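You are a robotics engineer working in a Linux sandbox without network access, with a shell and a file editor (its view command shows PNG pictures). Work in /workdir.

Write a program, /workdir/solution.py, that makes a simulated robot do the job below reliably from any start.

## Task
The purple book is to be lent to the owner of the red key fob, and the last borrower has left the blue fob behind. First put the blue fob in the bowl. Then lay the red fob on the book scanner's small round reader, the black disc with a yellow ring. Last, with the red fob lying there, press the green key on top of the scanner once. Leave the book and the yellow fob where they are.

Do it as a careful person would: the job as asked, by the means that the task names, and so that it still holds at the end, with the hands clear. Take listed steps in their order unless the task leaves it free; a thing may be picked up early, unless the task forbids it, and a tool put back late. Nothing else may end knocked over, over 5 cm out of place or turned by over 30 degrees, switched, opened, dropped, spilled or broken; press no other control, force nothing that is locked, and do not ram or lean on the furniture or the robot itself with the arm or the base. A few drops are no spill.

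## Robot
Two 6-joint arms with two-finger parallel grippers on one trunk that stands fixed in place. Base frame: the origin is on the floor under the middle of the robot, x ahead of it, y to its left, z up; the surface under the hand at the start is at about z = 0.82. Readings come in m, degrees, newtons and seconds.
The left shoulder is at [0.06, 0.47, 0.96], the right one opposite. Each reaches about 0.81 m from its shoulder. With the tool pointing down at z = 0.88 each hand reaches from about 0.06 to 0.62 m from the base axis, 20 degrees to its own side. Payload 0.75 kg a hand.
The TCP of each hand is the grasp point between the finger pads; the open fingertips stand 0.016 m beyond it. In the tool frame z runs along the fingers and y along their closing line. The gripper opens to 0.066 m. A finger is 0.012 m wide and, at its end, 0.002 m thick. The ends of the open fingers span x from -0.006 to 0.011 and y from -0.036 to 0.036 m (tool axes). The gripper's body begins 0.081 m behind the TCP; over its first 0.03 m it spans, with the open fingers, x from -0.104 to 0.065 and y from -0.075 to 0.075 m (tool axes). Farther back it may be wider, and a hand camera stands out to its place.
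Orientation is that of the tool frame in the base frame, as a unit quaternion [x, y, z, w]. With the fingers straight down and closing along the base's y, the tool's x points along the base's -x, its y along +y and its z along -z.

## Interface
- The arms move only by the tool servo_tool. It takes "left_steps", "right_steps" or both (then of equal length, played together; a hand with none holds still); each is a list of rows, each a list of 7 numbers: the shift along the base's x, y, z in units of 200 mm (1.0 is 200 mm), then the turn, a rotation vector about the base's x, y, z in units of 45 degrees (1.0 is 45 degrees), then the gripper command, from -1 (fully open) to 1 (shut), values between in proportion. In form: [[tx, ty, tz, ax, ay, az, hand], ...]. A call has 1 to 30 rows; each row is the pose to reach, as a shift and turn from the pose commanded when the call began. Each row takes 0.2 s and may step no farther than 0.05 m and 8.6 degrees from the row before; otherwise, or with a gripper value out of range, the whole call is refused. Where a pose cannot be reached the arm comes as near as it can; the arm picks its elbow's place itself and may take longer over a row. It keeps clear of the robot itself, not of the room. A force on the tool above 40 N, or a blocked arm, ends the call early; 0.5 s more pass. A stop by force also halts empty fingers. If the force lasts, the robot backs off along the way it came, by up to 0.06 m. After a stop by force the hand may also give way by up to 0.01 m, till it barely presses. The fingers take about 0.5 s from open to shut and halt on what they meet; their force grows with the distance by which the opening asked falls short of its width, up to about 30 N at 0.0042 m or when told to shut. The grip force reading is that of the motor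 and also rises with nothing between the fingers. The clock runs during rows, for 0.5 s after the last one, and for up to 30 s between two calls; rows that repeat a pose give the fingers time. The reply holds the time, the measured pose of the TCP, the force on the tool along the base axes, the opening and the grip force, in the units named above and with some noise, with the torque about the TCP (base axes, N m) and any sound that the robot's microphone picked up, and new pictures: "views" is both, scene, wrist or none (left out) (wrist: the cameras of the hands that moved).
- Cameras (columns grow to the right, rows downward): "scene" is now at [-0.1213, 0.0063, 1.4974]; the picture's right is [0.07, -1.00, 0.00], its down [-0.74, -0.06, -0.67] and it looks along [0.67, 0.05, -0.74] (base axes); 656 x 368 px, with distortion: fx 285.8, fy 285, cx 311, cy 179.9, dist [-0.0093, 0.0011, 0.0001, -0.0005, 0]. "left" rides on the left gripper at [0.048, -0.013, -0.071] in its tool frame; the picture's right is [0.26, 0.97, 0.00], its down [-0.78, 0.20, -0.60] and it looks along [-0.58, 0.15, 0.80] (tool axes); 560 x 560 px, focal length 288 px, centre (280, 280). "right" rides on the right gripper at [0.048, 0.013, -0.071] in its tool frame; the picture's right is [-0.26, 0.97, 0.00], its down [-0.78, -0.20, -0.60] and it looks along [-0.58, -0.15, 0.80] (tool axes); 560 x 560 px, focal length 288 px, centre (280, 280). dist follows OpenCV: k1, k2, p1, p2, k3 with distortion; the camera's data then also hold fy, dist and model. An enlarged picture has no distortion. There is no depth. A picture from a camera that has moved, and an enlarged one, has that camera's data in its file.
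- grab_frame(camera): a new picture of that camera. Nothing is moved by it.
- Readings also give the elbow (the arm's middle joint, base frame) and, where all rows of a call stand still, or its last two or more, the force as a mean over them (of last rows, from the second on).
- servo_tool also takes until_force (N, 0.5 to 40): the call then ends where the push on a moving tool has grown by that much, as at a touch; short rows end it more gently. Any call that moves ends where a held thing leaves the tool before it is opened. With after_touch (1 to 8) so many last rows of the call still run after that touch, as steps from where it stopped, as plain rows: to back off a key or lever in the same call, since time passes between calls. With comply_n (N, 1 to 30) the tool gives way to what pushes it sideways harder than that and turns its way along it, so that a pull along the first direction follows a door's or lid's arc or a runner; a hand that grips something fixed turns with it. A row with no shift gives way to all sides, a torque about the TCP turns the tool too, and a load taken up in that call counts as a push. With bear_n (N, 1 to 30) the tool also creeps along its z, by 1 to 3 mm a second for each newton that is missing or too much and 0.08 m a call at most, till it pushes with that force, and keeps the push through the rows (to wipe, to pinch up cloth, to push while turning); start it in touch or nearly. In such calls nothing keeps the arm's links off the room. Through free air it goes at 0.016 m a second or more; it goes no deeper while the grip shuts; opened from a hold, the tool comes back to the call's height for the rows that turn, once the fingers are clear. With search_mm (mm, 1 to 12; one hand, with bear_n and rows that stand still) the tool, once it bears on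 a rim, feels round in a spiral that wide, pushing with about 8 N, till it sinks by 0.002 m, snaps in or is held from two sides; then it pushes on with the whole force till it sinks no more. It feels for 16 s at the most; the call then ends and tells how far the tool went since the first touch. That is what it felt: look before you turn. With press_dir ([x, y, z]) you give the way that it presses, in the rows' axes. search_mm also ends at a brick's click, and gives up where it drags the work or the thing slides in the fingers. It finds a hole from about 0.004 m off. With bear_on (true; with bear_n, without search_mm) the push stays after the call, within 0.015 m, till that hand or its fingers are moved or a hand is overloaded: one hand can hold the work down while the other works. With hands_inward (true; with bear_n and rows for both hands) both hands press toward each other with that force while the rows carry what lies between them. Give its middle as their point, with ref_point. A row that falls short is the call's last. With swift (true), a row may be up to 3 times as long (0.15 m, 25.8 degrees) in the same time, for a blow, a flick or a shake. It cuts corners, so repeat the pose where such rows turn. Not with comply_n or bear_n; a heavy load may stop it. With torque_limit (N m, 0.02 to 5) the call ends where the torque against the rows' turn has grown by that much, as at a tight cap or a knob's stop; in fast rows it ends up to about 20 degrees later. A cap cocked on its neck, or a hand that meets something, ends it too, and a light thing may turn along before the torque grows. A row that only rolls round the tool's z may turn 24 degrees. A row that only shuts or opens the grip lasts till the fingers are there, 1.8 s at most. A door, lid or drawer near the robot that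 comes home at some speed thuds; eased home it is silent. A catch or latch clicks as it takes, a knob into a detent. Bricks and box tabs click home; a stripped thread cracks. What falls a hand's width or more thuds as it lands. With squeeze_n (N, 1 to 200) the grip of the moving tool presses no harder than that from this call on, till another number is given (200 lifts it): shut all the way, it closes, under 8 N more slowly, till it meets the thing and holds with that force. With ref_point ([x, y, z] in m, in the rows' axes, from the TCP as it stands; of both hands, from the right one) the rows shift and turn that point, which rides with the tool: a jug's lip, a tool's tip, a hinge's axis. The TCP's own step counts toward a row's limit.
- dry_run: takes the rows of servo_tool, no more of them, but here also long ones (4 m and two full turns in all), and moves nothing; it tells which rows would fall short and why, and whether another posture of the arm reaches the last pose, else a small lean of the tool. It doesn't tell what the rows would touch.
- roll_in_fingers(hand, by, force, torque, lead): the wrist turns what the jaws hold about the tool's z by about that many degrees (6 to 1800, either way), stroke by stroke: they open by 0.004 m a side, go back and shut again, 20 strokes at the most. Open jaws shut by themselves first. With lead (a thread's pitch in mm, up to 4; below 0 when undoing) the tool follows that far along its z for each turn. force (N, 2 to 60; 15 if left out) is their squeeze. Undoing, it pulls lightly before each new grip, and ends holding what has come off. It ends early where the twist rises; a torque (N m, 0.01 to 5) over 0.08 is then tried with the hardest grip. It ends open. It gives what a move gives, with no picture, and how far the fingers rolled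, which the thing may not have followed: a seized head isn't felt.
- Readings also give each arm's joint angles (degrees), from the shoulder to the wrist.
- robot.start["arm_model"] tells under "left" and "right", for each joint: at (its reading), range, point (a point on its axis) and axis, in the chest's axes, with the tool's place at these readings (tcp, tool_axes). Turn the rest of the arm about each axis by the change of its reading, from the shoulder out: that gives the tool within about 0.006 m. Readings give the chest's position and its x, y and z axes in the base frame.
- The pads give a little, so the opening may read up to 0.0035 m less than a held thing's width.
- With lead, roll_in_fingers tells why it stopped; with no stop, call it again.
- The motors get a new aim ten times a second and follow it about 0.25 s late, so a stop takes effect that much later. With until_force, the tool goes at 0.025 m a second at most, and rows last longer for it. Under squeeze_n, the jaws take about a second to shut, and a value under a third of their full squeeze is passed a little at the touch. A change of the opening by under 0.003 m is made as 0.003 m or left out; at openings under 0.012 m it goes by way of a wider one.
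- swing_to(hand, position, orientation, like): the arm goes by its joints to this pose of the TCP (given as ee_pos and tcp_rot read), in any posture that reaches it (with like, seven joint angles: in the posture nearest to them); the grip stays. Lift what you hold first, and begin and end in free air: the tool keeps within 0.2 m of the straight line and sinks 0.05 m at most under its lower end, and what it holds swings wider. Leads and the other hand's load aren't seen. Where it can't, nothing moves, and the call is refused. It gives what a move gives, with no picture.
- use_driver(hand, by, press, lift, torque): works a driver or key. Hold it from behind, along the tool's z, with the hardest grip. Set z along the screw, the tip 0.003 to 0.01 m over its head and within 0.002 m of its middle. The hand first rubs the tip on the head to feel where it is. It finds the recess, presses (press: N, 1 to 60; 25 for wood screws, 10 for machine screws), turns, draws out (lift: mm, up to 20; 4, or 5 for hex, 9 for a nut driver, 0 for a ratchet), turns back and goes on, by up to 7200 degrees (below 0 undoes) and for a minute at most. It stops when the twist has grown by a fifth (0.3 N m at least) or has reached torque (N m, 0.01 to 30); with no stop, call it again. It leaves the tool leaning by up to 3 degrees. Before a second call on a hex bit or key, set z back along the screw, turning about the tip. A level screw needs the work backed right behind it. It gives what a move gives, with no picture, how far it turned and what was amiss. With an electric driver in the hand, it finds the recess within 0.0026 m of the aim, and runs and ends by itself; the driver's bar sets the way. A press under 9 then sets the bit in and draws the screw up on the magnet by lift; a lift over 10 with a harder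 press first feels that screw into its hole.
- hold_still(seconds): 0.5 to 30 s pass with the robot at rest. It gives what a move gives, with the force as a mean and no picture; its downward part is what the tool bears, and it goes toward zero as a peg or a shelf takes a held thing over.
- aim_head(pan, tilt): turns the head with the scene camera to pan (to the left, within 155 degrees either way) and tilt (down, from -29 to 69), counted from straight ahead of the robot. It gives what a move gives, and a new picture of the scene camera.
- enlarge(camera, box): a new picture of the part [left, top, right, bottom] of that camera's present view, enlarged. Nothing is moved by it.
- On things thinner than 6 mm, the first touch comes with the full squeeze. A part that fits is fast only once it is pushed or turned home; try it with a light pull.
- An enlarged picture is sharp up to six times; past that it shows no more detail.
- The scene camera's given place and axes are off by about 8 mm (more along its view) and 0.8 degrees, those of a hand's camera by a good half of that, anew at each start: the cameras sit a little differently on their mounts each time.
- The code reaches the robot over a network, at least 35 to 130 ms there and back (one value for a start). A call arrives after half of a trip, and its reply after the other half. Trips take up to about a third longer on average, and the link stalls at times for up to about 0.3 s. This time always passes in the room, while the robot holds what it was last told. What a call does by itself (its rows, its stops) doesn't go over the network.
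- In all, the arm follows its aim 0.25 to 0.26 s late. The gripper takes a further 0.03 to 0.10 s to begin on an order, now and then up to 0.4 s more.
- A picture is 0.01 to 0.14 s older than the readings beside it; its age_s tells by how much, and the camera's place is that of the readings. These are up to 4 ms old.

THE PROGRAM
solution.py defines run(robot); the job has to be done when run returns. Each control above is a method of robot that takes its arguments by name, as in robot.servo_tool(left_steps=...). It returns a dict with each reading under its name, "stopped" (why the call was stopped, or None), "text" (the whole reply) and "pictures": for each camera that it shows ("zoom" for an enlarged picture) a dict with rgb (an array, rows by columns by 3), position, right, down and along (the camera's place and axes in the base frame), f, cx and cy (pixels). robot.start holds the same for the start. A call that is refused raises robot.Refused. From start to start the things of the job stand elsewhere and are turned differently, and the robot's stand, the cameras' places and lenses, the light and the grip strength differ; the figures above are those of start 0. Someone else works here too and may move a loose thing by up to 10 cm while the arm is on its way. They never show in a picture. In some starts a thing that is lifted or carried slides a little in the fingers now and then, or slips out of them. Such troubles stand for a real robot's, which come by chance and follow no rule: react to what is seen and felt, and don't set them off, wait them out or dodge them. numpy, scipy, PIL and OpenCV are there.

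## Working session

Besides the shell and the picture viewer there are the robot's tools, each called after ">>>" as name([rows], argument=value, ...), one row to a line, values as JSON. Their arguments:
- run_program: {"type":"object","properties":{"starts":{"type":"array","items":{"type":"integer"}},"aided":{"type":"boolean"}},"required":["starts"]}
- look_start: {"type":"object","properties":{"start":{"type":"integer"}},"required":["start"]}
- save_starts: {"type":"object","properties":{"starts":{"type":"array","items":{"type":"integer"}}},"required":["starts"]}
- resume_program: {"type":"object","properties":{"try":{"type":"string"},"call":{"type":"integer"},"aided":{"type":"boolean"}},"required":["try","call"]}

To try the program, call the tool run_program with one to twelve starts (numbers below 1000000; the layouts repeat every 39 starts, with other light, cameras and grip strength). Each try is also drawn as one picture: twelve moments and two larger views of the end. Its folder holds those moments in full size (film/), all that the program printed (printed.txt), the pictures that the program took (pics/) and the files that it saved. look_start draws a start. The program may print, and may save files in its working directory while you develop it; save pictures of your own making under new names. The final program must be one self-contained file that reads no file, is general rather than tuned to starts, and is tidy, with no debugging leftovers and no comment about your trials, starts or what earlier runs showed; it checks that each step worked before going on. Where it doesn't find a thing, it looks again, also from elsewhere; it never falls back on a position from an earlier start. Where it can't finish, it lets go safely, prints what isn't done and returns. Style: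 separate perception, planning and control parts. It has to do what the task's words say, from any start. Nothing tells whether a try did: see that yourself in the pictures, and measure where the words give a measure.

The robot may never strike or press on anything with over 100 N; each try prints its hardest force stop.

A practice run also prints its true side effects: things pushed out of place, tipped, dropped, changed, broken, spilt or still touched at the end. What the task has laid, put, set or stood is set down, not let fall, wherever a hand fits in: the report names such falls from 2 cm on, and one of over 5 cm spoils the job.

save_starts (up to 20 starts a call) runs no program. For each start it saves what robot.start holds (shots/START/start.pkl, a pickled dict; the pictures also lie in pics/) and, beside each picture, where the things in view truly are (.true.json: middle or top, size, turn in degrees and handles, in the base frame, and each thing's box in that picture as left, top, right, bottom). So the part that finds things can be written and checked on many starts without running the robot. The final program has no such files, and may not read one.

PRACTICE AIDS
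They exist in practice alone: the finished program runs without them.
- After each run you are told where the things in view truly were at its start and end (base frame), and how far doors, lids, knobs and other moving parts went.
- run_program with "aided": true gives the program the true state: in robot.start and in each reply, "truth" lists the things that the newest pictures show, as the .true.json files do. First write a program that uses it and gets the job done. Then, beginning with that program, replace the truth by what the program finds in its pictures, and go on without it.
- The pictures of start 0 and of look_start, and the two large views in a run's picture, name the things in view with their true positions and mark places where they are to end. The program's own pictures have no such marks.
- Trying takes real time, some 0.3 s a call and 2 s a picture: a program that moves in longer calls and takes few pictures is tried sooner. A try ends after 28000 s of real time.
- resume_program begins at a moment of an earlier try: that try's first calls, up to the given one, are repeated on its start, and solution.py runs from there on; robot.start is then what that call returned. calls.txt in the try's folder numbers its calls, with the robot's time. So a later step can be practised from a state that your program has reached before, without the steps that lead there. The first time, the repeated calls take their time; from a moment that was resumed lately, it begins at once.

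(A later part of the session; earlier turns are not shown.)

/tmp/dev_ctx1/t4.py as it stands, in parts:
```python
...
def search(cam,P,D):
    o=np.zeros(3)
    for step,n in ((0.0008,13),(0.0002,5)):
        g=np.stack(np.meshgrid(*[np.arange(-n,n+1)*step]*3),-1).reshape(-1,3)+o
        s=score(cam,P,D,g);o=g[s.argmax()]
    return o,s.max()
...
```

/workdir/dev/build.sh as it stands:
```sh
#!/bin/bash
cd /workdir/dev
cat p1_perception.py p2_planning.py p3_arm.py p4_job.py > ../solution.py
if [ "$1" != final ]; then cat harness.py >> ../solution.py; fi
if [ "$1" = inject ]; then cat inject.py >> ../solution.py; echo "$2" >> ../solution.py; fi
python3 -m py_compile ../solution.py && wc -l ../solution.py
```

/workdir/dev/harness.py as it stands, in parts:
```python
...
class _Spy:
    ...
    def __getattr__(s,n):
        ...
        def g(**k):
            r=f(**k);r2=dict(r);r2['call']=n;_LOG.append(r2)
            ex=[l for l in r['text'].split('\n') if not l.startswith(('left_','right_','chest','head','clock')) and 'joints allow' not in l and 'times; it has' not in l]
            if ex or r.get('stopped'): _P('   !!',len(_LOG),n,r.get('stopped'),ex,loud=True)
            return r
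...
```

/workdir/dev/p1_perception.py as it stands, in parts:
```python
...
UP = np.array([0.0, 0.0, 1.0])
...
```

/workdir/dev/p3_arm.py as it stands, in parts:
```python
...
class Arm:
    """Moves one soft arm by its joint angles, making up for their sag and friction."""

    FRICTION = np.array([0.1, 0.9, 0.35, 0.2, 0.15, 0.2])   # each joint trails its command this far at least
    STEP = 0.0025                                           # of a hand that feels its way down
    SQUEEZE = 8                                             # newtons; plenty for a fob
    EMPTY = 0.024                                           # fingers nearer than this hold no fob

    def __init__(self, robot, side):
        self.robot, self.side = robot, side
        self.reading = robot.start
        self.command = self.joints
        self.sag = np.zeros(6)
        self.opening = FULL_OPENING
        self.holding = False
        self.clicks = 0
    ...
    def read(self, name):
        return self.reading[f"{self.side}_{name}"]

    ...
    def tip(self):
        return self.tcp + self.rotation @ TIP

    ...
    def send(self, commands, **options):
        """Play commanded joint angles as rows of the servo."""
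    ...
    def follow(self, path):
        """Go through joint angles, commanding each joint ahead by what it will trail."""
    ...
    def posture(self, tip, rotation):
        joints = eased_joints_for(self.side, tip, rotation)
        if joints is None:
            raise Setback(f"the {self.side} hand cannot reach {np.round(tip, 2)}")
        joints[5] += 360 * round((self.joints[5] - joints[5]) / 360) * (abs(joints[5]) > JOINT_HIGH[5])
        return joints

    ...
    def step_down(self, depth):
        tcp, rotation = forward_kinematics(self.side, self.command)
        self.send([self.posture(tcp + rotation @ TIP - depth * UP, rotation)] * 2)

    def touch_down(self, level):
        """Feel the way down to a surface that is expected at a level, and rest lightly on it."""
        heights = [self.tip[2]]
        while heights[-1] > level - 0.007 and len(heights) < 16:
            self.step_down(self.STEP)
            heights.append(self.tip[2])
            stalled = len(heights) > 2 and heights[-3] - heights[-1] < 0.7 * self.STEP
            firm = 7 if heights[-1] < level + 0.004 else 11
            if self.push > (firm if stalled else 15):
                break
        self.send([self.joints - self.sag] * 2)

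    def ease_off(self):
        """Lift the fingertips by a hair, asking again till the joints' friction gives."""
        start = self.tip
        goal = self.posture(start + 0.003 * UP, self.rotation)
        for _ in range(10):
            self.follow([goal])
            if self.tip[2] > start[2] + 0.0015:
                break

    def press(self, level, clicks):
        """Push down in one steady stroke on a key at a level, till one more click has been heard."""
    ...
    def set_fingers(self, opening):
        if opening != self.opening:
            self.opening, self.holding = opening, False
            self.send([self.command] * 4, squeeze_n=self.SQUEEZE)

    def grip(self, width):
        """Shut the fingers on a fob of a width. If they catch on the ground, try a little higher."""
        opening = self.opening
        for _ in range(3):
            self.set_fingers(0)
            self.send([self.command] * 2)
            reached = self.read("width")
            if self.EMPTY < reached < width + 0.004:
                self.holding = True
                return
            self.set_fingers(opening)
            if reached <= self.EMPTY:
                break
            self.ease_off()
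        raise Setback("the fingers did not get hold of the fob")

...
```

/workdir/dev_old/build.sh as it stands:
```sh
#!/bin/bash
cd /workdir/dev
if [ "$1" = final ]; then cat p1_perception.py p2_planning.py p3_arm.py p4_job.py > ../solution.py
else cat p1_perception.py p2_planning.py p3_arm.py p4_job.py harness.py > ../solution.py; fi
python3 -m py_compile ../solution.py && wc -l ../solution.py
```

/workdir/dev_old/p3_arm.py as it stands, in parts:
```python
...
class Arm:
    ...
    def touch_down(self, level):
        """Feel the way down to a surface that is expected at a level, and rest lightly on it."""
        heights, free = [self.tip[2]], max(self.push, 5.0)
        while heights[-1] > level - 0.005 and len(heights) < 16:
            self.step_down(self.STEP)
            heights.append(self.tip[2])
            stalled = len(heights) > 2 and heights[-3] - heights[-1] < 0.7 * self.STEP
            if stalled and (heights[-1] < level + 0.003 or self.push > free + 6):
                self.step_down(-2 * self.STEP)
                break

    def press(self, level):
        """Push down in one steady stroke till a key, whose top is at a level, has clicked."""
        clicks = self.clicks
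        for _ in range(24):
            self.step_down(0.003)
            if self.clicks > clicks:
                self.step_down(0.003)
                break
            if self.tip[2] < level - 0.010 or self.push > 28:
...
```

```bash
cd /workdir/dev && python3 - <<'EOF'
def sub(fn, old, new):
    s=open(fn).read(); assert s.count(old)==1,(fn,old,s.count(old)); open(fn,'w').write(s.replace(old,new))
sub('p3_arm.py','''                break
        self.send([self.joints - self.sag] * 2)

    def ease_off(self):
        """Lift the fingertips by a hair, asking again till the joints' friction gives."""
        start = self.tip
        goal = self.posture(start + 0.003 * UP, self.rotation)
        for _ in range(10):
            self.follow([goal])
            if self.tip[2] > start[2] + 0.0015:
                break
''','''                self.step_down(-2 * self.STEP)
                break

    def ease_off(self):
        """Lift the fingertips by a hair: draw the shoulder back bit by bit till its friction gives."""
        height = self.tip[2] + 0.0012
        for step in [0.6, 0.3, 0.3] + [0.12] * 20:
            self.send([self.command - [0, step, 0, 0, 0, 0]] * 2)
            if self.tip[2] > height:
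                break
''')
sub('p3_arm.py','''            if self.EMPTY < reached < width + 0.004:
                self.holding = True
                return
            self.set_fingers(opening)
            if reached <= self.EMPTY:
                break
''','''            if self.NARROWEST < reached < width + 0.004:
                self.holding = True
                return
            self.set_fingers(opening)
            if reached <= self.NARROWEST:
                break
''')
sub('p3_arm.py','''    EMPTY = 0.024                                           # fingers nearer than this hold no fob
''','''    NARROWEST = 0.031                                       # a narrower grip has only a fob's upper edge
    EMPTY = 0.024                                           # and below this the fob is gone
''')
EOF
cat > /tmp/ff.py <<'EOF'
import sys,re,numpy as np
def vec(t): return np.array([float(x) for x in t.replace(',',' ').split()])
rows=[]
for d in sys.argv[1:]:
    ctx='';top=''
    for l in open(d+'/trace.txt'):
        if l.startswith('>>'):
            ctx=l.split()[1]
            if ctx in('survey','pick_up','release','press_key'): top=ctx
        m=re.search(r'^\s+(\d+) (\w) \S+ tip \[(.*?)\] q \[(.*?)\] dq .* F \[(.*?)\]',l)
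        if m: rows.append((np.linalg.norm(vec(m[5])),d[5:],m[1],m[2],vec(m[4])[2],vec(m[3]).round(3).tolist(),top,ctx))
for r in sorted(rows,reverse=True)[:40]: print(round(r[0]),*r[1:])
EOF
cd ..; python3 /tmp/ff.py runs/011* runs/014* runs/015*
```

```text
37 011_start5 65 r 44.0 [0.658, -0.136, 0.91] pick_up move
37 015_start8 11 r 48.0 [0.535, -0.014, 0.886] pick_up move
36 014_start1 27 r 37.0 [0.434, 0.001, 0.99] survey survey
36 015_start8 37 r 37.0 [0.538, 0.0, 0.919] pick_up travel
36 011_start5 63 r 32.0 [0.668, -0.128, 0.942] pick_up travel
36 011_start17 79 r 32.0 [0.439, -0.007, 0.996] press_key press_key
35 015_start8 28 r 46.0 [0.545, -0.037, 0.924] pick_up travel
35 011_start20 75 r 39.0 [0.436, -0.008, 0.996] press_key press_key
35 011_start8 9 r 27.0 [0.53, 0.008, 0.918] pick_up travel
35 015_start8 110 l 38.0 [0.629, 0.154, 1.019] press_key travel
35 014_start2 33 r 38.0 [0.45, 0.028, 0.996] survey survey
35 014_start24 200 r 38.0 [0.439, 0.047, 0.995] survey survey
35 014_start24 223 r 37.0 [0.442, 0.046, 0.994] survey survey
35 015_start8 112 l 49.0 [0.63, 0.162, 0.981] press_key move
35 011_start5 35 r 36.0 [0.672, -0.154, 0.906] pick_up travel
35 011_start5 27 r 31.0 [0.664, -0.125, 0.947] pick_up travel
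34 015_start2 27 r 47.0 [0.448, 0.029, 0.922] pick_up travel
34 015_start8 29 r 47.0 [0.544, -0.037, 0.923] pick_up travel
34 014_start2 29 r 47.0 [0.448, 0.028, 0.923] pick_up travel
34 015_start8 9 r 42.0 [0.528, 0.008, 0.917] pick_up travel
34 014_start1 95 r 40.0 [0.434, -0.005, 0.999] press_key press_key
34 011_start8 11 r 50.0 [0.531, -0.016, 0.886] pick_up move
34 014_start4 29 r 36.0 [0.586, -0.194, 0.997] survey survey
34 011_start23 11 r 46.0 [0.434, 0.048, 0.884] pick_up move
34 014_start24 248 r 38.0 [0.442, 0.045, 0.994] survey survey
34 011_start22 76 r 42.0 [0.435, -0.003, 0.998] press_key press_key
34 011_start18 79 r 41.0 [0.435, -0.039, 0.996] press_key press_key
34 014_start2 81 r 37.0 [0.446, 0.028, 0.986] survey survey
34 014_start2 11 r 48.0 [0.439, 0.04, 0.889] pick_up move
34 011_start20 9 r 46.0 [0.444, -0.004, 0.916] pick_up travel
33 015_start2 11 r 50.0 [0.436, 0.039, 0.889] pick_up move
33 014_start24 11 r 47.0 [0.433, 0.038, 0.887] pick_up move
33 011_start21 9 r 44.0 [0.47, 0.004, 0.918] pick_up travel
33 014_start4 105 l 42.0 [0.525, 0.099, 1.022] press_key travel
33 015_start8 53 r 44.0 [0.549, -0.032, 0.834] pick_up grip
33 015_start24 11 r 47.0 [0.432, 0.038, 0.887] pick_up move
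33 011_start5 38 r 43.0 [0.666, -0.135, 0.89] pick_up move
33 014_start2 12 r 50.0 [0.439, 0.038, 0.898] pick_up move
33 014_start10 106 l 40.0 [0.538, 0.108, 1.022] press_key travel
33 015_start8 115 l 54.0 [0.63, 0.16, 0.966] press_key move
```

```bash
cd /workdir; dev/build.sh; sed -n 30,40p runs/014_start24/calls.txt | cut -c1-120; sed -n 28,40p runs/014_start2/calls.txt | cut -c1-120
```

```text
1209 ../solution.py
30 48.5 s servo_tool
31 53.2 s servo_tool
32 54.6 s servo_tool
33 56.6 s servo_tool
34 61.4 s servo_tool
35 62.5 s aim_head
36 62.6 s enlarge
37 69.1 s servo_tool
38 69.9 s servo_tool
39 71.8 s servo_tool
40 72.6 s servo_tool
28 46.5 s servo_tool
29 48.2 s servo_tool
30 49.5 s servo_tool
31 54.1 s servo_tool
32 55.5 s servo_tool
33 57.2 s servo_tool
34 62.0 s servo_tool
35 63.2 s aim_head
36 63.3 s enlarge
37 69.8 s servo_tool
38 70.6 s servo_tool
39 72.3 s servo_tool
40 73.9 s servo_tool
```

>>> resume_program(try="014_start24", call=34, aided=true)

```text
start 24: the program ran to its end; ended at 210 s after 105 calls; force stops 0; side effects: none; picture: runs/016_start24/film.png
truly, at the start (base frame, m): library fob middle [0.44, 0.04, 0.839], turned -90.0 degrees; cereal bowl middle [0.525, -0.091, 0.854], turned 100.0 degrees; library fob middle [0.309, -0.034, 0.824], turned 120.0 degrees; book scanner fob reader top [0.44, 0.04, 0.835], turned -90.0 degrees; book scanner lend key middle [0.533, 0.21, 0.936], slid to -0.0 (shut 0.0, open 0.004); book scanner return key middle [0.533, 0.15, 0.936], slid to -0.0 (shut 0.0, open 0.004); library fob middle [0.33, -0.24, 0.824], turned -50.0 degrees; book middle [0.498, 0.335, 0.851], turned 90.0 degrees
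truly, at the end (base frame, m): library fob middle [0.527, -0.088, 0.832], turned -106.0 degrees; cereal bowl middle [0.521, -0.089, 0.854], turned 101.0 degrees; library fob middle [0.439, 0.042, 0.839], turned 133.0 degrees; book scanner fob reader top [0.44, 0.04, 0.835], turned -90.0 degrees; book scanner lend key middle [0.533, 0.21, 0.936], slid to -0.0 (shut 0.0, open 0.004); book middle [0.498, 0.335, 0.851], turned 90.0 degrees; library fob middle [0.33, -0.24, 0.824], turned -50.0 degrees; book scanner return key middle [0.533, 0.15, 0.936], slid to -0.0 (shut 0.0, open 0.004)
truly, parts that move: book scanner lend key slides from 0 (shut) to 4 (open) mm: -0 at the start, -0 to 4 on the way, -0 at the end; book scanner return key slides from 0 (shut) to 4 (open) mm: -0 at the start, -0 to -0 on the way, -0 at the end
   !! 96 servo_tool None ['heard: click']
```

>>> resume_program(try="014_start2", call=34, aided=true)

```text
start 2: the program ran to its end; ended at 237 s after 118 calls; force stops 0; side effects: none; picture: runs/017_start2/film.png
truly, at the start (base frame, m): library fob middle [0.44, 0.04, 0.839], turned -90.0 degrees; cereal bowl middle [0.525, -0.085, 0.854], turned 162.0 degrees; library fob middle [0.327, -0.013, 0.824], turned 17.0 degrees; book scanner fob reader top [0.44, 0.04, 0.835], turned -90.0 degrees; book scanner lend key middle [0.533, 0.21, 0.936], slid to -0.0 (shut 0.0, open 0.004); book scanner return key middle [0.533, 0.15, 0.936], slid to -0.0 (shut 0.0, open 0.004); book middle [0.498, 0.335, 0.851], turned 90.0 degrees; library fob middle [0.33, -0.24, 0.824], turned -50.0 degrees
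truly, at the end (base frame, m): library fob middle [0.535, -0.092, 0.832], turned -107.0 degrees; cereal bowl middle [0.523, -0.088, 0.854], turned 163.0 degrees; library fob middle [0.445, 0.044, 0.839], turned -20.0 degrees; book scanner fob reader top [0.44, 0.04, 0.835], turned -90.0 degrees; book scanner lend key middle [0.533, 0.21, 0.936], slid to -0.0 (shut 0.0, open 0.004); book middle [0.498, 0.335, 0.851], turned 90.0 degrees; library fob middle [0.33, -0.24, 0.824], turned -50.0 degrees; book scanner return key middle [0.533, 0.15, 0.936], slid to -0.0 (shut 0.0, open 0.004)
truly, parts that move: book scanner lend key slides from 0 (shut) to 4 (open) mm: -0 at the start, -0 to 4 on the way, -0 at the end; book scanner return key slides from 0 (shut) to 4 (open) mm: -0 at the start, -0 to -0 on the way, -0 at the end
   !! 109 servo_tool None ['heard: click']
```

```bash
cd /workdir; for r in 016_start24 017_start2; do echo == $r; grep -A42 -m1 ">> touch_down" runs/$r/trace.txt | cut -c1-170; done
```

```text
== 016_start24
>> touch_down 0.8371815266072374
   12 r 79.2 tip [0.4403 0.0478 0.8371] q [  61   52   51  -25   58 -123] dq [ 0.3 -1.9  3.9 -0.5 -2.   1.5] F [-1.0, -2.1, 3.8] w 0.0549 0.0
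   13 r 80.2 tip [0.4399 0.0478 0.8343] q [  61   53   51  -25   57 -123] dq [ 0.3 -1.9  3.9 -0.4 -2.   1.5] F [-3.0, -5.1, 3.4] w 0.0549 0.1
   14 r 81.7 tip [0.4405 0.0481 0.8338] q [  61   53   51  -26   57 -123] dq [ 0.3 -2.   3.8 -0.8 -1.9  1.8] F [1.1, 3.6, 7.5] w 0.052 0.1
   15 r 82.7 tip [0.4408 0.0481 0.8338] q [  61   53   52  -26   57 -123] dq [ 0.4 -2.2  3.7 -1.  -1.7  1.6] F [4.1, 9.8, 10.4] w 0.0525 1.4
   16 r 83.7 tip [0.4407 0.0479 0.8338] q [  61   53   52  -26   57 -123] dq [ 0.4 -1.8  4.1 -1.2 -2.3  1.7] F [-5.7, -9.0, 3.1] w 0.0523 0.5
>> grip 0.03310642299039431
   17 r 89.9 tip [0.4408 0.0476 0.8339] q [  61   53   51  -26   57 -124] dq [ 0.2 -1.8  3.8 -0.7 -2.   1.1] F [-8.0, -12.4, 2.3] w 0.0502 8.0
   18 r 90.9 tip [0.4408 0.0476 0.8339] q [  61   53   51  -26   57 -124] dq [ 0.2 -1.8  3.8 -0.7 -2.   1.1] F [-6.5, -11.8, 3.1] w 0.0502 7.3
   19 r 92.3 tip [0.4404 0.0482 0.8339] q [  61   53   51  -25   57 -124] dq [ 0.2 -1.8  3.8 -0.5 -2.1  1. ] F [-0.7, 1.3, 4.1] w 0.053 0.0
>> ease_off
   20 r 93.4 tip [0.4407 0.0482 0.8347] q [  61   53   51  -25   57 -123] dq [ 0.2 -1.2  3.6 -0.5 -1.9  1.3] F [1.7, 3.8, 3.0] w 0.0533 0.1
   21 r 94.4 tip [0.4407 0.048  0.8344] q [  60   53   51  -25   57 -124] dq [ 0.2 -0.9  3.6 -0.3 -1.9  1.2] F [-4.1, -8.1, 0.1] w 0.0533 0.1
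   22 r 95.4 tip [0.4409 0.0481 0.8342] q [  60   53   51  -25   57 -123] dq [ 0.2 -0.6  3.8 -0.4 -2.1  1.3] F [8.6, 17.9, 1.1] w 0.0533 0.1
   23 r 96.4 tip [0.4409 0.0481 0.8343] q [  60   53   51  -25   57 -123] dq [ 0.2 -0.5  3.8 -0.4 -2.1  1.3] F [0.0, 0.9, -2.3] w 0.0533 0.1
   24 r 97.4 tip [0.4409 0.0478 0.8344] q [  60   53   51  -25   57 -124] dq [ 0.1 -0.4  3.8 -0.3 -2.1  1.2] F [-1.0, -1.5, -2.2] w 0.0533 0.1
   25 r 98.4 tip [0.4409 0.0475 0.8352] q [  60   53   51  -25   58 -123] dq [ 0.2 -0.3  3.7 -0.4 -1.8  1.3] F [-8.0, -13.2, -3.2] w 0.0533 0.1
   26 r 102.0 tip [0.441  0.0498 0.8361] q [  61   53   51  -25   57 -123] dq [ 0.3 -0.3  3.7 -0.7 -2.4  1.3] F [12.5, 23.6, 1.7] w 0.0338 7.2
   27 r 103.0 tip [0.441  0.0497 0.8361] q [  61   53   51  -25   57 -123] dq [ 0.3 -0.4  3.8 -0.7 -2.4  1.3] F [11.3, 22.2, 0.7] w 0.0338 7.0
>> move [0.441  0.0497 0.8711]
   28 r 104.2 tip [0.4397 0.0495 0.8606] q [  60   52   47  -23   62 -126] dq [ 0.2  0.6  4.5 -0.2 -2.4  1.3] F [0.1, 0.0, -8.2] w 0.0338 6.8
   plan Approach(heading=0, lean=25, opening=0.0438, cost=np.float64(0.8590965816914835), forward=-0.0025, lift=0.0, slant=(0.0, 0.0, 0.0))
>> travel right [ 0.5199 -0.09    0.918 ]
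   29 r 107.6 tip [ 0.5235 -0.0906  0.9225] q [  45   39   58  -19   66 -129] dq [ 0.1  1.   2.5 -0.2 -1.3  0.4] F [18.1, 18.5, 1.8] w 0.0338 7.4
 look 30 right tip [ 0.5235 -0.0906  0.9226] mount [-0.5 -3.9  1.9] 0.5
   sight bowl: [ 0.5217 -0.0902  0.887 ] yaw 172 sup 0.72
>> move [ 0.5192 -0.0902  0.8505] 0.003
   31 r 110.1 tip [ 0.5207 -0.0894  0.858 ] q [  46   41   66  -22   55 -124] dq [-0.1 -1.6  2.7 -0.1 -1.5  1. ] F [3.3, 3.1, 6.4] w 0.0338 7.1
   32 r 111.1 tip [ 0.5173 -0.0891  0.8501] q [  46   42   66  -21   56 -125] dq [-0.  -1.6  3.5 -0.2 -1.8  1.1] F [-14.9, -16.5, 0.3] w 0.0338 6.8
>> move [ 0.5192 -0.0902  0.8355]
   33 r 112.1 tip [ 0.521  -0.0888  0.8386] q [  46   43   67  -23   53 -123] dq [-0.  -1.8  2.6 -0.2 -1.7  1. ] F [1.3, 0.5, 6.2] w 0.0338 6.9
>> touch_down 0.825498523039407
   34 r 113.2 tip [ 0.5209 -0.0896  0.8351] q [  46   43   67  -23   53 -123] dq [-0.1 -1.7  2.7 -0.2 -1.7  1. ] F [3.1, 3.2, 5.6] w 0.0338 7.3
   35 r 114.2 tip [ 0.5215 -0.0899  0.8334] q [  46   44   67  -23   53 -123] dq [-0.1 -1.8  2.7 -0.3 -1.7  0.9] F [3.4, 2.0, 7.3] w 0.0338 6.6
   36 r 115.2 tip [ 0.5216 -0.0899  0.8327] q [  46   44   68  -23   52 -123] dq [-0.1 -2.   2.8 -0.3 -1.8  1. ] F [3.5, 2.9, 7.0] w 0.0335 6.6
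   37 r 116.2 tip [ 0.5225 -0.0898  0.8319] q [  46   44   68  -23   52 -122] dq [-0.2 -2.2  2.8 -0.5 -1.8  1.2] F [3.1, 1.9, 9.5] w 0.0335 6.3
   38 r 117.2 tip [ 0.5235 -0.09    0.8315] q [  46   44   68  -23   52 -122] dq [-0.2 -2.3  2.7 -0.7 -1.8  1.2] F [3.2, 1.4, 10.8] w 0.0335 6.5
   39 r 118.2 tip [ 0.5249 -0.0901  0.8311] q [  46   44   68  -23   52 -122] dq [-0.3 -2.4  2.5 -0.6 -1.6  1.1] F [2.2, 1.1, 12.1] w 0.0335 6.3
   40 r 119.2 tip [ 0.5249 -0.0903  0.831 ] q [  46   44   68  -23   52 -122] dq [-0.3 -2.   2.7 -0.8 -2.3  1.4] F [-0.4, -2.9, 6.2] w 0.0335 6.3
>> release 0.931998523039407
   41 r 120.9 tip [ 0.524  -0.0911  0.8299] q [  46   44   68  -24   52 -122] dq [-0.3 -1.8  2.6 -0.8 -1.9  1.6] F [-6.9, -8.2, 5.1] w 0.0434 0.1
   42 r 122.9 tip [ 0.521  -0.0902  0.9225] q [  46   39   58  -20   67 -129] dq [-0.1  0.9  3.2 -0.3 -1.6  1. ] F [0.4, -0.2, -8.3] w 0.0437 0.1
   43 r 124.5 tip [ 0.5204 -0.0898  0.9247] q [  46   39   58  -20   67 -129] dq [-0.   0.7  3.2 -0.2 -1.5  0.9] F [-0.2, -1.0, -7.7] w 0.0655 0.0
== 017_start2
>> touch_down 0.838736783700043
   12 r 80.6 tip [0.4451 0.0266 0.8396] q [  60   51   53  -27   60 -116] dq [ 0.2 -1.6  3.   0.1 -1.2  0.9] F [1.4, 2.4, 4.8] w 0.0507 0.0
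   13 r 81.7 tip [0.4453 0.0269 0.8376] q [  60   51   54  -27   60 -116] dq [ 0.2 -1.6  3.   0.2 -1.3  0.7] F [-0.7, -0.6, 5.4] w 0.0507 0.1
   14 r 82.7 tip [0.4454 0.0275 0.8364] q [  60   51   54  -27   59 -116] dq [ 0.2 -1.8  3.1  0.1 -1.5  0.7] F [0.7, 3.1, 5.6] w 0.0507 0.1
   15 r 83.7 tip [0.4455 0.0276 0.8362] q [  60   51   54  -27   59 -116] dq [ 0.2 -1.9  2.9  0.2 -1.2  0.5] F [-1.2, -1.2, 7.6] w 0.0504 0.0
   16 r 84.8 tip [0.4455 0.0276 0.8362] q [  60   51   54  -27   59 -116] dq [ 0.2 -1.6  3.2  0.1 -1.8  0.9] F [-7.0, -11.7, 4.2] w 0.0504 0.1
>> grip 0.03169999523320144
   17 r 91.0 tip [0.4454 0.0279 0.8364] q [  60   51   54  -28   59 -115] dq [ 0.4 -1.6  3.4 -0.6 -1.9  1.5] F [3.6, 9.6, 7.1] w 0.0387 6.4
   18 r 92.0 tip [0.4454 0.0279 0.8364] q [  60   51   54  -28   59 -115] dq [ 0.4 -1.6  3.4 -0.6 -1.9  1.5] F [3.1, 8.1, 7.4] w 0.0387 6.5
   19 r 93.7 tip [0.4455 0.0277 0.8362] q [  60   51   54  -28   59 -115] dq [ 0.3 -1.6  3.4 -0.3 -1.9  1.3] F [-7.4, -12.5, 2.7] w 0.0516 0.0
>> ease_off
   20 r 94.8 tip [0.4451 0.0272 0.8363] q [  60   51   54  -28   59 -115] dq [ 0.3 -1.   3.2 -0.2 -1.6  1. ] F [-3.5, -4.8, 1.2] w 0.0516 0.1
   21 r 95.8 tip [0.445  0.0268 0.8364] q [  60   51   54  -28   60 -115] dq [ 0.3 -0.7  3.2 -0.2 -1.4  1.2] F [-6.5, -11.7, -1.9] w 0.0519 0.1
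   22 r 96.8 tip [0.4453 0.0274 0.8364] q [  60   51   54  -28   59 -115] dq [ 0.3 -0.4  3.2 -0.1 -1.6  1.1] F [4.1, 5.8, -0.8] w 0.0516 0.1
   23 r 97.9 tip [0.4455 0.0275 0.8363] q [  60   51   54  -28   59 -115] dq [ 0.3 -0.2  3.2 -0.1 -1.6  1.1] F [-1.8, -3.5, -3.2] w 0.0516 0.1
   24 r 98.9 tip [0.4455 0.0272 0.8365] q [  60   51   54  -28   60 -115] dq [ 0.3 -0.   3.  -0.2 -1.4  1.2] F [-3.7, -5.9, -3.0] w 0.0516 0.0
   25 r 99.9 tip [0.4456 0.0269 0.8367] q [  60   51   54  -28   60 -115] dq [ 0.3  0.   3.1 -0.3 -1.4  1.2] F [-2.8, -5.1, -3.6] w 0.0516 0.2
   26 r 101.0 tip [0.4454 0.0268 0.8375] q [  60   51   53  -28   60 -115] dq [ 0.3  0.2  2.9 -0.2 -1.1  1. ] F [-1.2, -2.3, -3.3] w 0.0516 0.0
   27 r 103.8 tip [0.4458 0.0275 0.8379] q [  60   51   54  -28   59 -115] dq [ 0.3  0.   3.1 -0.2 -1.5  1.1] F [4.2, 6.4, -0.5] w 0.0327 6.5
   28 r 104.9 tip [0.4458 0.0275 0.838 ] q [  60   51   54  -28   59 -115] dq [ 0.3  0.   3.1 -0.2 -1.5  1.1] F [3.8, 6.9, -0.1] w 0.0327 7.0
>> move [0.4458 0.0275 0.873 ]
   29 r 106.1 tip [0.445  0.0255 0.8614] q [  60   50   51  -27   64 -118] dq [ 0.2  1.1  3.8 -0.3 -1.7  1.5] F [0.8, 0.4, -9.7] w 0.0327 6.3
   plan Approach(heading=-10, lean=30, opening=0.0427, cost=np.float64(0.7946136396709184), forward=0.006, lift=0.0, slant=(0.0, 0.0, 0.0))
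>> travel right [ 0.5329 -0.089   0.918 ]
   30 r 109.3 tip [ 0.5349 -0.0901  0.9227] q [  47   42   54  -27   68 -116] dq [ 0.2  0.9  2.8  0.  -1.3  0.5] F [11.2, 12.8, -1.4] w 0.0327 6.6
 look 31 right tip [ 0.5349 -0.0902  0.9229] mount [-2.  -1.3 -2.2] 0.2
   sight bowl: [ 0.5252 -0.0854  0.8887] yaw 164 sup 0.67
>> move [ 0.5311 -0.0865  0.8522] 0.003
   32 r 111.8 tip [ 0.5314 -0.0862  0.8614] q [  48   45   61  -30   60 -110] dq [ 0.1 -1.9  3.1 -0.4 -1.2  1.2] F [3.0, 3.1, 4.9] w 0.0327 7.3
   33 r 112.8 tip [ 0.5302 -0.0855  0.8506] q [  48   46   61  -29   60 -111] dq [ 0.3 -1.8  3.7 -0.2 -1.3  0.8] F [-15.6, -16.2, 2.4] w 0.0327 6.7
>> move [ 0.5311 -0.0865  0.8372]
   34 r 113.9 tip [ 0.5331 -0.0876  0.8385] q [  48   47   61  -30   59 -109] dq [ 0.3 -1.4  2.3 -0.2 -0.6  1. ] F [1.8, 1.2, 4.6] w 0.0327 6.5
>> touch_down 0.8272396046167009
   35 r 114.9 tip [ 0.533  -0.0878  0.8352] q [  48   48   61  -30   59 -109] dq [ 0.3 -1.3  2.2 -0.1 -0.5  0.8] F [-1.4, 0.1, 5.6] w 0.0327 7.2
   36 r 116.1 tip [ 0.5329 -0.0878  0.8336] q [  48   48   61  -30   58 -108] dq [ 0.2 -1.5  2.3 -0.1 -0.5  0.9] F [1.8, 3.1, 5.6] w 0.0327 6.5
   37 r 117.1 tip [ 0.5331 -0.0876  0.8311] q [  48   48   61  -30   58 -108] dq [ 0.2 -1.4  2.2 -0.  -0.5  0.8] F [0.7, 2.2, 6.7] w 0.0327 6.7
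   38 r 118.1 tip [ 0.5333 -0.0865  0.8308] q [  48   48   62  -31   57 -108] dq [ 0.4 -1.7  2.5 -0.5 -0.9  1. ] F [5.4, 7.4, 10.0] w 0.0327 7.0
   39 r 119.1 tip [ 0.5336 -0.0862  0.8306] q [  48   48   62  -31   57 -108] dq [ 0.4 -1.8  2.3 -0.5 -0.7  0.8] F [5.3, 8.6, 12.5] w 0.033 7.3
   40 r 120.2 tip [ 0.5336 -0.0862  0.8306] q [  48   48   62  -31   57 -108] dq [ 0.4 -1.4  2.5 -0.7 -1.2  1.2] F [4.8, 8.2, 8.1] w 0.033 7.4
>> release 0.9337396046167009
   41 r 121.8 tip [ 0.5336 -0.0847  0.8308] q [  48   48   62  -31   57 -108] dq [ 0.4 -1.5  2.6 -0.7 -1.6  0.9] F [10.6, 15.1, 8.9] w 0.0426 0.0
   42 r 123.8 tip [ 0.5339 -0.0848  0.9234] q [  48   43   52  -27   70 -117] dq [ 0.3  1.2  3.2 -0.2 -1.4  1. ] F [0.7, -0.4, -8.6] w 0.0429 0.2
   43 r 125.5 tip [ 0.5344 -0.0837  0.9253] q [  48   43   52  -27   70 -117] dq [ 0.3  1.3  2.8 -0.2 -1.2  1. ] F [0.8, 0.9, -7.0] w 0.066 0.1
```

```bash
cd /workdir; sed -i "s/and 'times; it has' not in l\]/and 'times; it has' not in l and 'stops so far' not in l]/" dev/harness.py; dev/build.sh
```

```text
1209 ../solution.py
```

>>> run_program(starts=[44,47,51,52,53,58,59,62,63,64,41,49], aided=true)

```text
start 44: the program ran to its end; ended at 170 s after 106 calls; force stops 0; side effects: none; picture: runs/018_start44/film.png
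truly, at the start (base frame, m): library fob middle [0.49, -0.01, 0.839], turned -90.0 degrees; cereal bowl middle [0.657, -0.132, 0.854], turned -156.0 degrees; library fob middle [0.37, -0.056, 0.824], turned 4.0 degrees; book scanner fob reader top [0.49, -0.01, 0.835], turned -90.0 degrees; book scanner lend key middle [0.583, 0.16, 0.936], slid to -0.0 (shut 0.0, open 0.004); book scanner return key middle [0.583, 0.1, 0.936], slid to -0.0 (shut 0.0, open 0.004); library fob middle [0.38, -0.29, 0.824], turned -50.0 degrees
truly, at the end (base frame, m): library fob middle [0.668, -0.126, 0.832], turned -75.0 degrees; cereal bowl middle [0.656, -0.132, 0.854], turned -156.0 degrees; library fob middle [0.489, -0.011, 0.839], turned -30.0 degrees; book scanner fob reader top [0.49, -0.01, 0.835], turned -90.0 degrees; book scanner lend key middle [0.583, 0.16, 0.936], slid to -0.0 (shut 0.0, open 0.004); library fob middle [0.38, -0.29, 0.824], turned -50.0 degrees; book middle [0.548, 0.285, 0.851], turned 90.0 degrees
truly, parts that move: book scanner lend key slides from 0 (shut) to 4 (open) mm: -0 at the start, -0 to 4 on the way, -0 at the end; book scanner return key slides from 0 (shut) to 4 (open) mm: -0 at the start, -0 to -0 on the way, -0 at the end
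   !! 100 servo_tool None ['heard: click']

start 47: the program ran to its end; ended at 214 s after 127 calls; force stops 0; side effects: none; picture: runs/018_start47/film.png
truly, at the start (base frame, m): library fob middle [0.54, -0.01, 0.839], turned -90.0 degrees; cereal bowl middle [0.558, -0.132, 0.854], turned -74.0 degrees; library fob middle [0.411, -0.031, 0.824], turned 164.0 degrees; book scanner fob reader top [0.54, -0.01, 0.835], turned -90.0 degrees; book scanner lend key middle [0.633, 0.16, 0.936], slid to -0.0 (shut 0.0, open 0.004); library fob middle [0.43, -0.29, 0.824], turned -50.0 degrees; book scanner return key middle [0.633, 0.1, 0.936], slid to -0.0 (shut 0.0, open 0.004)
truly, at the end (base frame, m): library fob middle [0.563, -0.134, 0.832], turned -102.0 degrees; cereal bowl middle [0.552, -0.134, 0.854], turned -73.0 degrees; library fob middle [0.543, -0.011, 0.839], turned 104.0 degrees; book scanner fob reader top [0.54, -0.01, 0.835], turned -90.0 degrees; book scanner lend key middle [0.633, 0.16, 0.936], slid to -0.0 (shut 0.0, open 0.004); library fob middle [0.43, -0.29, 0.824], turned -50.0 degrees; book middle [0.598, 0.285, 0.851], turned 90.0 degrees
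truly, parts that move: book scanner lend key slides from 0 (shut) to 4 (open) mm: -0 at the start, -0 to 4 on the way, -0 at the end; book scanner return key slides from 0 (shut) to 4 (open) mm: -0 at the start, -0 to -0 on the way, -0 at the end
Setback: the red fob has been moved
   !! 121 servo_tool None ['heard: click']

start 51: the program ran to its end; ended at 157 s after 104 calls; force stops 0; side effects: none; picture: runs/018_start51/film.png
truly, at the start (base frame, m): library fob middle [0.435, -0.019, 0.839], turned 77.0 degrees; cereal bowl middle [0.503, -0.137, 0.854], turned -88.0 degrees; library fob middle [0.342, -0.057, 0.824], turned -26.0 degrees; book scanner fob reader top [0.44, -0.01, 0.835], turned -90.0 degrees; book scanner lend key middle [0.533, 0.16, 0.936], slid to -0.0 (shut 0.0, open 0.004); book scanner return key middle [0.533, 0.1, 0.936], slid to -0.0 (shut 0.0, open 0.004); library fob middle [0.33, -0.29, 0.824], turned -50.0 degrees; book middle [0.498, 0.285, 0.851], turned 90.0 degrees
truly, at the end (base frame, m): library fob middle [0.501, -0.133, 0.832], turned 65.0 degrees; cereal bowl middle [0.5, -0.136, 0.854], turned -92.0 degrees; library fob middle [0.438, -0.009, 0.839], turned 112.0 degrees; book scanner fob reader top [0.44, -0.01, 0.835], turned -90.0 degrees; book scanner lend key middle [0.533, 0.16, 0.936], slid to -0.0 (shut 0.0, open 0.004); library fob middle [0.33, -0.29, 0.824], turned -50.0 degrees; book middle [0.498, 0.285, 0.851], turned 90.0 degrees; book scanner return key middle [0.533, 0.1, 0.936], slid to -0.0 (shut 0.0, open 0.004)
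truly, parts that move: book scanner lend key slides from 0 (shut) to 4 (open) mm: -0 at the start, -0 to 4 on the way, -0 at the end; book scanner return key slides from 0 (shut) to 4 (open) mm: -0 at the start, -0 to -0 on the way, -0 at the end
   !! 98 servo_tool None ['heard: click']

start 52: the program ran to its end; ended at 177 s after 114 calls; force stops 0; side effects: none; picture: runs/018_start52/film.png
truly, at the start (base frame, m): library fob middle [0.448, -0.013, 0.839], turned 17.0 degrees; cereal bowl middle [0.514, -0.135, 0.854], turned 7.0 degrees; library fob middle [0.334, -0.032, 0.824], turned 20.0 degrees; book scanner fob reader top [0.44, -0.01, 0.835], turned -90.0 degrees; book scanner lend key middle [0.533, 0.16, 0.936], slid to -0.0 (shut 0.0, open 0.004); book scanner return key middle [0.533, 0.1, 0.936], slid to -0.0 (shut 0.0, open 0.004); library fob middle [0.33, -0.29, 0.824], turned -50.0 degrees; book middle [0.498, 0.285, 0.851], turned 90.0 degrees
truly, at the end (base frame, m): library fob middle [0.518, -0.134, 0.832], turned 3.0 degrees; cereal bowl middle [0.517, -0.136, 0.854], turned 8.0 degrees; library fob middle [0.442, -0.011, 0.839], turned -10.0 degrees; book scanner fob reader top [0.44, -0.01, 0.835], turned -90.0 degrees; book scanner lend key middle [0.533, 0.16, 0.936], slid to -0.0 (shut 0.0, open 0.004); library fob middle [0.33, -0.29, 0.824], turned -50.0 degrees; book middle [0.498, 0.285, 0.851], turned 90.0 degrees; book scanner return key middle [0.533, 0.1, 0.936], slid to -0.0 (shut 0.0, open 0.004)
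truly, parts that move: book scanner lend key slides from 0 (shut) to 4 (open) mm: -0 at the start, -0 to 4 on the way, -0 at the end; book scanner return key slides from 0 (shut) to 4 (open) mm: -0 at the start, -0 to -0 on the way, -0 at the end
   !! 108 servo_tool None ['heard: click']

start 53: the program ran to its end; ended at 186 s after 118 calls; force stops 0; side effects: none; picture: runs/018_start53/film.png
truly, at the start (base frame, m): library fob middle [0.431, -0.012, 0.839], turned 176.0 degrees; cereal bowl middle [0.49, -0.145, 0.854], turned 94.0 degrees; library fob middle [0.342, -0.069, 0.824], turned -128.0 degrees; book scanner fob reader top [0.44, -0.01, 0.835], turned -90.0 degrees; book scanner lend key middle [0.533, 0.16, 0.936], slid to -0.0 (shut 0.0, open 0.004); book scanner return key middle [0.533, 0.1, 0.936], slid to -0.0 (shut 0.0, open 0.004); library fob middle [0.33, -0.29, 0.824], turned -50.0 degrees; book middle [0.498, 0.285, 0.851], turned 90.0 degrees
truly, at the end (base frame, m): library fob middle [0.49, -0.148, 0.832], turned 165.0 degrees; cereal bowl middle [0.489, -0.147, 0.854], turned 95.0 degrees; library fob middle [0.443, -0.007, 0.839], turned -95.0 degrees; book scanner fob reader top [0.44, -0.01, 0.835], turned -90.0 degrees; book scanner lend key middle [0.533, 0.16, 0.936], slid to -0.0 (shut 0.0, open 0.004); library fob middle [0.33, -0.29, 0.824], turned -50.0 degrees; book middle [0.498, 0.285, 0.851], turned 90.0 degrees; book scanner return key middle [0.533, 0.1, 0.936], slid to -0.0 (shut 0.0, open 0.004)
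truly, parts that move: book scanner lend key slides from 0 (shut) to 4 (open) mm: -0 at the start, -0 to 4 on the way, -0 at the end; book scanner return key slides from 0 (shut) to 4 (open) mm: -0 at the start, -0 to -0 on the way, -0 at the end
Setback: the red fob has been moved
   !! 112 servo_tool None ['heard: click']

start 58: the program ran to its end; ended at 158 s after 99 calls; force stops 0; side effects: none; picture: runs/018_start58/film.png
truly, at the start (base frame, m): library fob middle [0.437, -0.071, 0.839], turned 178.0 degrees; cereal bowl middle [0.532, -0.222, 0.854], turned 173.0 degrees; library fob middle [0.344, -0.123, 0.824], turned -16.0 degrees; book scanner fob reader top [0.44, -0.06, 0.835], turned -90.0 degrees; book scanner lend key middle [0.533, 0.11, 0.936], slid to -0.0 (shut 0.0, open 0.004); book scanner return key middle [0.533, 0.05, 0.936], slid to -0.0 (shut 0.0, open 0.004); library fob middle [0.33, -0.34, 0.824], turned -50.0 degrees; book middle [0.4, 0.7, 0.835], turned -89.0 degrees; book middle [0.498, 0.235, 0.851], turned 90.0 degrees
truly, at the end (base frame, m): library fob middle [0.534, -0.223, 0.832], turned 157.0 degrees; cereal bowl middle [0.533, -0.223, 0.854], turned 174.0 degrees; library fob middle [0.441, -0.061, 0.839], turned -15.0 degrees; book scanner fob reader top [0.44, -0.06, 0.835], turned -90.0 degrees; book scanner lend key middle [0.533, 0.11, 0.936], slid to -0.0 (shut 0.0, open 0.004); library fob middle [0.33, -0.34, 0.824], turned -50.0 degrees; book middle [0.498, 0.235, 0.851], turned 90.0 degrees; book middle [0.4, 0.7, 0.835], turned -89.0 degrees
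truly, parts that move: book scanner lend key slides from 0 (shut) to 4 (open) mm: -0 at the start, -0 to 4 on the way, -0 at the end; book scanner return key slides from 0 (shut) to 4 (open) mm: -0 at the start, -0 to -0 on the way, -0 at the end
   !! 93 servo_tool None ['heard: click']

start 59: the program ran to its end; ended at 157 s after 102 calls; force stops 0; side effects: none; picture: runs/018_start59/film.png
truly, at the start (base frame, m): library fob middle [0.44, -0.01, 0.839], turned -90.0 degrees; cereal bowl middle [0.518, -0.147, 0.854], turned 37.0 degrees; library fob middle [0.327, -0.077, 0.824], turned -170.0 degrees; book scanner fob reader top [0.44, -0.01, 0.835], turned -90.0 degrees; book scanner lend key middle [0.533, 0.16, 0.936], slid to -0.0 (shut 0.0, open 0.004); book scanner return key middle [0.533, 0.1, 0.936], slid to -0.0 (shut 0.0, open 0.004); book middle [0.498, 0.285, 0.851], turned 90.0 degrees; library fob middle [0.33, -0.29, 0.824], turned -50.0 degrees
truly, at the end (base frame, m): library fob middle [0.515, -0.136, 0.832], turned -106.0 degrees; cereal bowl middle [0.511, -0.139, 0.854], turned 33.0 degrees; library fob middle [0.44, -0.002, 0.839], turned -75.0 degrees; book scanner fob reader top [0.44, -0.01, 0.835], turned -90.0 degrees; book scanner lend key middle [0.533, 0.16, 0.936], slid to -0.0 (shut 0.0, open 0.004); library fob middle [0.33, -0.29, 0.824], turned -50.0 degrees; book middle [0.498, 0.285, 0.851], turned 90.0 degrees; book scanner return key middle [0.533, 0.1, 0.936], slid to -0.0 (shut 0.0, open 0.004)
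truly, parts that move: book scanner lend key slides from 0 (shut) to 4 (open) mm: -0 at the start, -0 to 4 on the way, -0 at the end; book scanner return key slides from 0 (shut) to 4 (open) mm: -0 at the start, -0 to -0 on the way, -0 at the end
   !! 96 servo_tool None ['heard: click']

start 62: the program ran to its end; ended at 143 s after 100 calls; force stops 0; side effects: none; picture: runs/018_start62/film.png
truly, at the start (base frame, m): library fob middle [0.44, 0.04, 0.839], turned -90.0 degrees; cereal bowl middle [0.464, -0.087, 0.854], turned -111.0 degrees; library fob middle [0.316, -0.001, 0.824], turned 112.0 degrees; book scanner fob reader top [0.44, 0.04, 0.835], turned -90.0 degrees; book scanner lend key middle [0.533, 0.21, 0.936], slid to -0.0 (shut 0.0, open 0.004); book scanner return key middle [0.533, 0.15, 0.936], slid to -0.0 (shut 0.0, open 0.004); book middle [0.498, 0.335, 0.851], turned 90.0 degrees; library fob middle [0.33, -0.24, 0.824], turned -50.0 degrees
truly, at the end (base frame, m): library fob middle [0.473, -0.079, 0.832], turned -103.0 degrees; cereal bowl middle [0.46, -0.083, 0.854], turned -114.0 degrees; library fob middle [0.441, 0.04, 0.839], turned 101.0 degrees; book scanner fob reader top [0.44, 0.04, 0.835], turned -90.0 degrees; book scanner lend key middle [0.533, 0.21, 0.936], slid to -0.0 (shut 0.0, open 0.004); book middle [0.498, 0.335, 0.851], turned 90.0 degrees; library fob middle [0.33, -0.24, 0.824], turned -50.0 degrees; book scanner return key middle [0.533, 0.15, 0.936], slid to -0.0 (shut 0.0, open 0.004)
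truly, parts that move: book scanner lend key slides from 0 (shut) to 4 (open) mm: -0 at the start, -0 to 4 on the way, -0 at the end; book scanner return key slides from 0 (shut) to 4 (open) mm: -0 at the start, -0 to -0 on the way, -0 at the end
   !! 94 servo_tool None ['heard: click']

start 63: the program ran to its end; ended at 143 s after 99 calls; force stops 0; side effects: none; picture: runs/018_start63/film.png
truly, at the start (base frame, m): library fob middle [0.44, 0.04, 0.839], turned -90.0 degrees; cereal bowl middle [0.525, -0.091, 0.854], turned 100.0 degrees; library fob middle [0.309, -0.034, 0.824], turned 120.0 degrees; book scanner fob reader top [0.44, 0.04, 0.835], turned -90.0 degrees; book scanner lend key middle [0.533, 0.21, 0.936], slid to -0.0 (shut 0.0, open 0.004); book scanner return key middle [0.533, 0.15, 0.936], slid to -0.0 (shut 0.0, open 0.004); book middle [0.498, 0.335, 0.851], turned 90.0 degrees; library fob middle [0.33, -0.24, 0.824], turned -50.0 degrees
truly, at the end (base frame, m): library fob middle [0.535, -0.091, 0.832], turned -108.0 degrees; cereal bowl middle [0.523, -0.089, 0.854], turned 99.0 degrees; library fob middle [0.438, 0.04, 0.839], turned 133.0 degrees; book scanner fob reader top [0.44, 0.04, 0.835], turned -90.0 degrees; book scanner lend key middle [0.533, 0.21, 0.936], slid to -0.0 (shut 0.0, open 0.004); book middle [0.498, 0.335, 0.851], turned 90.0 degrees; library fob middle [0.33, -0.24, 0.824], turned -50.0 degrees; book scanner return key middle [0.533, 0.15, 0.936], slid to -0.0 (shut 0.0, open 0.004)
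truly, parts that move: book scanner lend key slides from 0 (shut) to 4 (open) mm: -0 at the start, -0 to 4 on the way, -0 at the end; book scanner return key slides from 0 (shut) to 4 (open) mm: -0 at the start, -0 to -0 on the way, -0 at the end
   !! 93 servo_tool None ['heard: click']

start 64: the program ran to its end; ended at 200 s after 120 calls; force stops 0; side effects: none; picture: runs/018_start64/film.png
truly, at the start (base frame, m): library fob middle [0.44, -0.01, 0.839], turned -90.0 degrees; cereal bowl middle [0.439, -0.136, 0.854], turned 86.0 degrees; library fob middle [0.316, -0.039, 0.824], turned 155.0 degrees; book scanner fob reader top [0.44, -0.01, 0.835], turned -90.0 degrees; book scanner lend key middle [0.533, 0.16, 0.936], slid to -0.0 (shut 0.0, open 0.004); book scanner return key middle [0.533, 0.1, 0.936], slid to -0.0 (shut 0.0, open 0.004); library fob middle [0.33, -0.29, 0.824], turned -50.0 degrees; book middle [0.498, 0.285, 0.851], turned 90.0 degrees
truly, at the end (base frame, m): library fob middle [0.442, -0.13, 0.832], turned -92.0 degrees; cereal bowl middle [0.438, -0.135, 0.854], turned 85.0 degrees; library fob middle [0.439, -0.009, 0.839], turned 165.0 degrees; book scanner fob reader top [0.44, -0.01, 0.835], turned -90.0 degrees; book scanner lend key middle [0.533, 0.16, 0.936], slid to -0.0 (shut 0.0, open 0.004); library fob middle [0.33, -0.29, 0.824], turned -50.0 degrees; book middle [0.498, 0.285, 0.851], turned 90.0 degrees; book scanner return key middle [0.533, 0.1, 0.936], slid to -0.0 (shut 0.0, open 0.004)
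truly, parts that move: book scanner lend key slides from 0 (shut) to 4 (open) mm: -0 at the start, -0 to 4 on the way, -0 at the end; book scanner return key slides from 0 (shut) to 4 (open) mm: -0 at the start, -0 to -0 on the way, -0 at the end
Setback: the red fob has been moved
   !! 114 servo_tool None ['heard: click']

start 41: the program ran to its end; ended at 158 s after 103 calls; force stops 0; side effects: none; picture: runs/018_start41/film.png
truly, at the start (base frame, m): library fob middle [0.44, 0.04, 0.839], turned -90.0 degrees; cereal bowl middle [0.525, -0.085, 0.854], turned 162.0 degrees; library fob middle [0.327, -0.013, 0.824], turned 17.0 degrees; book scanner fob reader top [0.44, 0.04, 0.835], turned -90.0 degrees; book scanner lend key middle [0.533, 0.21, 0.936], slid to -0.0 (shut 0.0, open 0.004); book scanner return key middle [0.533, 0.15, 0.936], slid to -0.0 (shut 0.0, open 0.004); book middle [0.498, 0.335, 0.851], turned 90.0 degrees; library fob middle [0.33, -0.24, 0.824], turned -50.0 degrees
truly, at the end (base frame, m): library fob middle [0.535, -0.09, 0.832], turned -99.0 degrees; cereal bowl middle [0.524, -0.088, 0.854], turned 163.0 degrees; library fob middle [0.441, 0.039, 0.839], turned -19.0 degrees; book scanner fob reader top [0.44, 0.04, 0.835], turned -90.0 degrees; book scanner lend key middle [0.533, 0.21, 0.936], slid to -0.0 (shut 0.0, open 0.004); library fob middle [0.33, -0.24, 0.824], turned -50.0 degrees; book middle [0.498, 0.335, 0.851], turned 90.0 degrees; book scanner return key middle [0.533, 0.15, 0.936], slid to -0.0 (shut 0.0, open 0.004)
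truly, parts that move: book scanner lend key slides from 0 (shut) to 4 (open) mm: -0 at the start, -0 to 4 on the way, -0 at the end; book scanner return key slides from 0 (shut) to 4 (open) mm: -0 at the start, -0 to -0 on the way, -0 at the end
   !! 97 servo_tool None ['heard: click']

start 49: the program ran to its end; ended at 155 s after 100 calls; force stops 0; side effects: none; picture: runs/018_start49/film.png
truly, at the start (base frame, m): library fob middle [0.44, -0.06, 0.839], turned -90.0 degrees; cereal bowl middle [0.504, -0.208, 0.854], turned 93.0 degrees; library fob middle [0.34, -0.111, 0.824], turned -29.0 degrees; book scanner fob reader top [0.44, -0.06, 0.835], turned -90.0 degrees; book scanner lend key middle [0.533, 0.11, 0.936], slid to -0.0 (shut 0.0, open 0.004); library fob middle [0.33, -0.34, 0.824], turned -50.0 degrees; book scanner return key middle [0.533, 0.05, 0.936], slid to -0.0 (shut 0.0, open 0.004); book middle [0.4, 0.7, 0.835], turned -89.0 degrees; book middle [0.498, 0.235, 0.851], turned 90.0 degrees
truly, at the end (base frame, m): library fob middle [0.509, -0.218, 0.832], turned -108.0 degrees; cereal bowl middle [0.503, -0.211, 0.854], turned 93.0 degrees; library fob middle [0.441, -0.059, 0.839], turned 71.0 degrees; book scanner fob reader top [0.44, -0.06, 0.835], turned -90.0 degrees; book scanner lend key middle [0.533, 0.11, 0.936], slid to -0.0 (shut 0.0, open 0.004); library fob middle [0.33, -0.34, 0.824], turned -50.0 degrees; book middle [0.498, 0.235, 0.851], turned 90.0 degrees; book middle [0.4, 0.7, 0.835], turned -89.0 degrees
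truly, parts that move: book scanner lend key slides from 0 (shut) to 4 (open) mm: -0 at the start, -0 to 4 on the way, -0 at the end; book scanner return key slides from 0 (shut) to 4 (open) mm: -0 at the start, -0 to -0 on the way, -0 at the end
   !! 94 servo_tool None ['heard: click']
```

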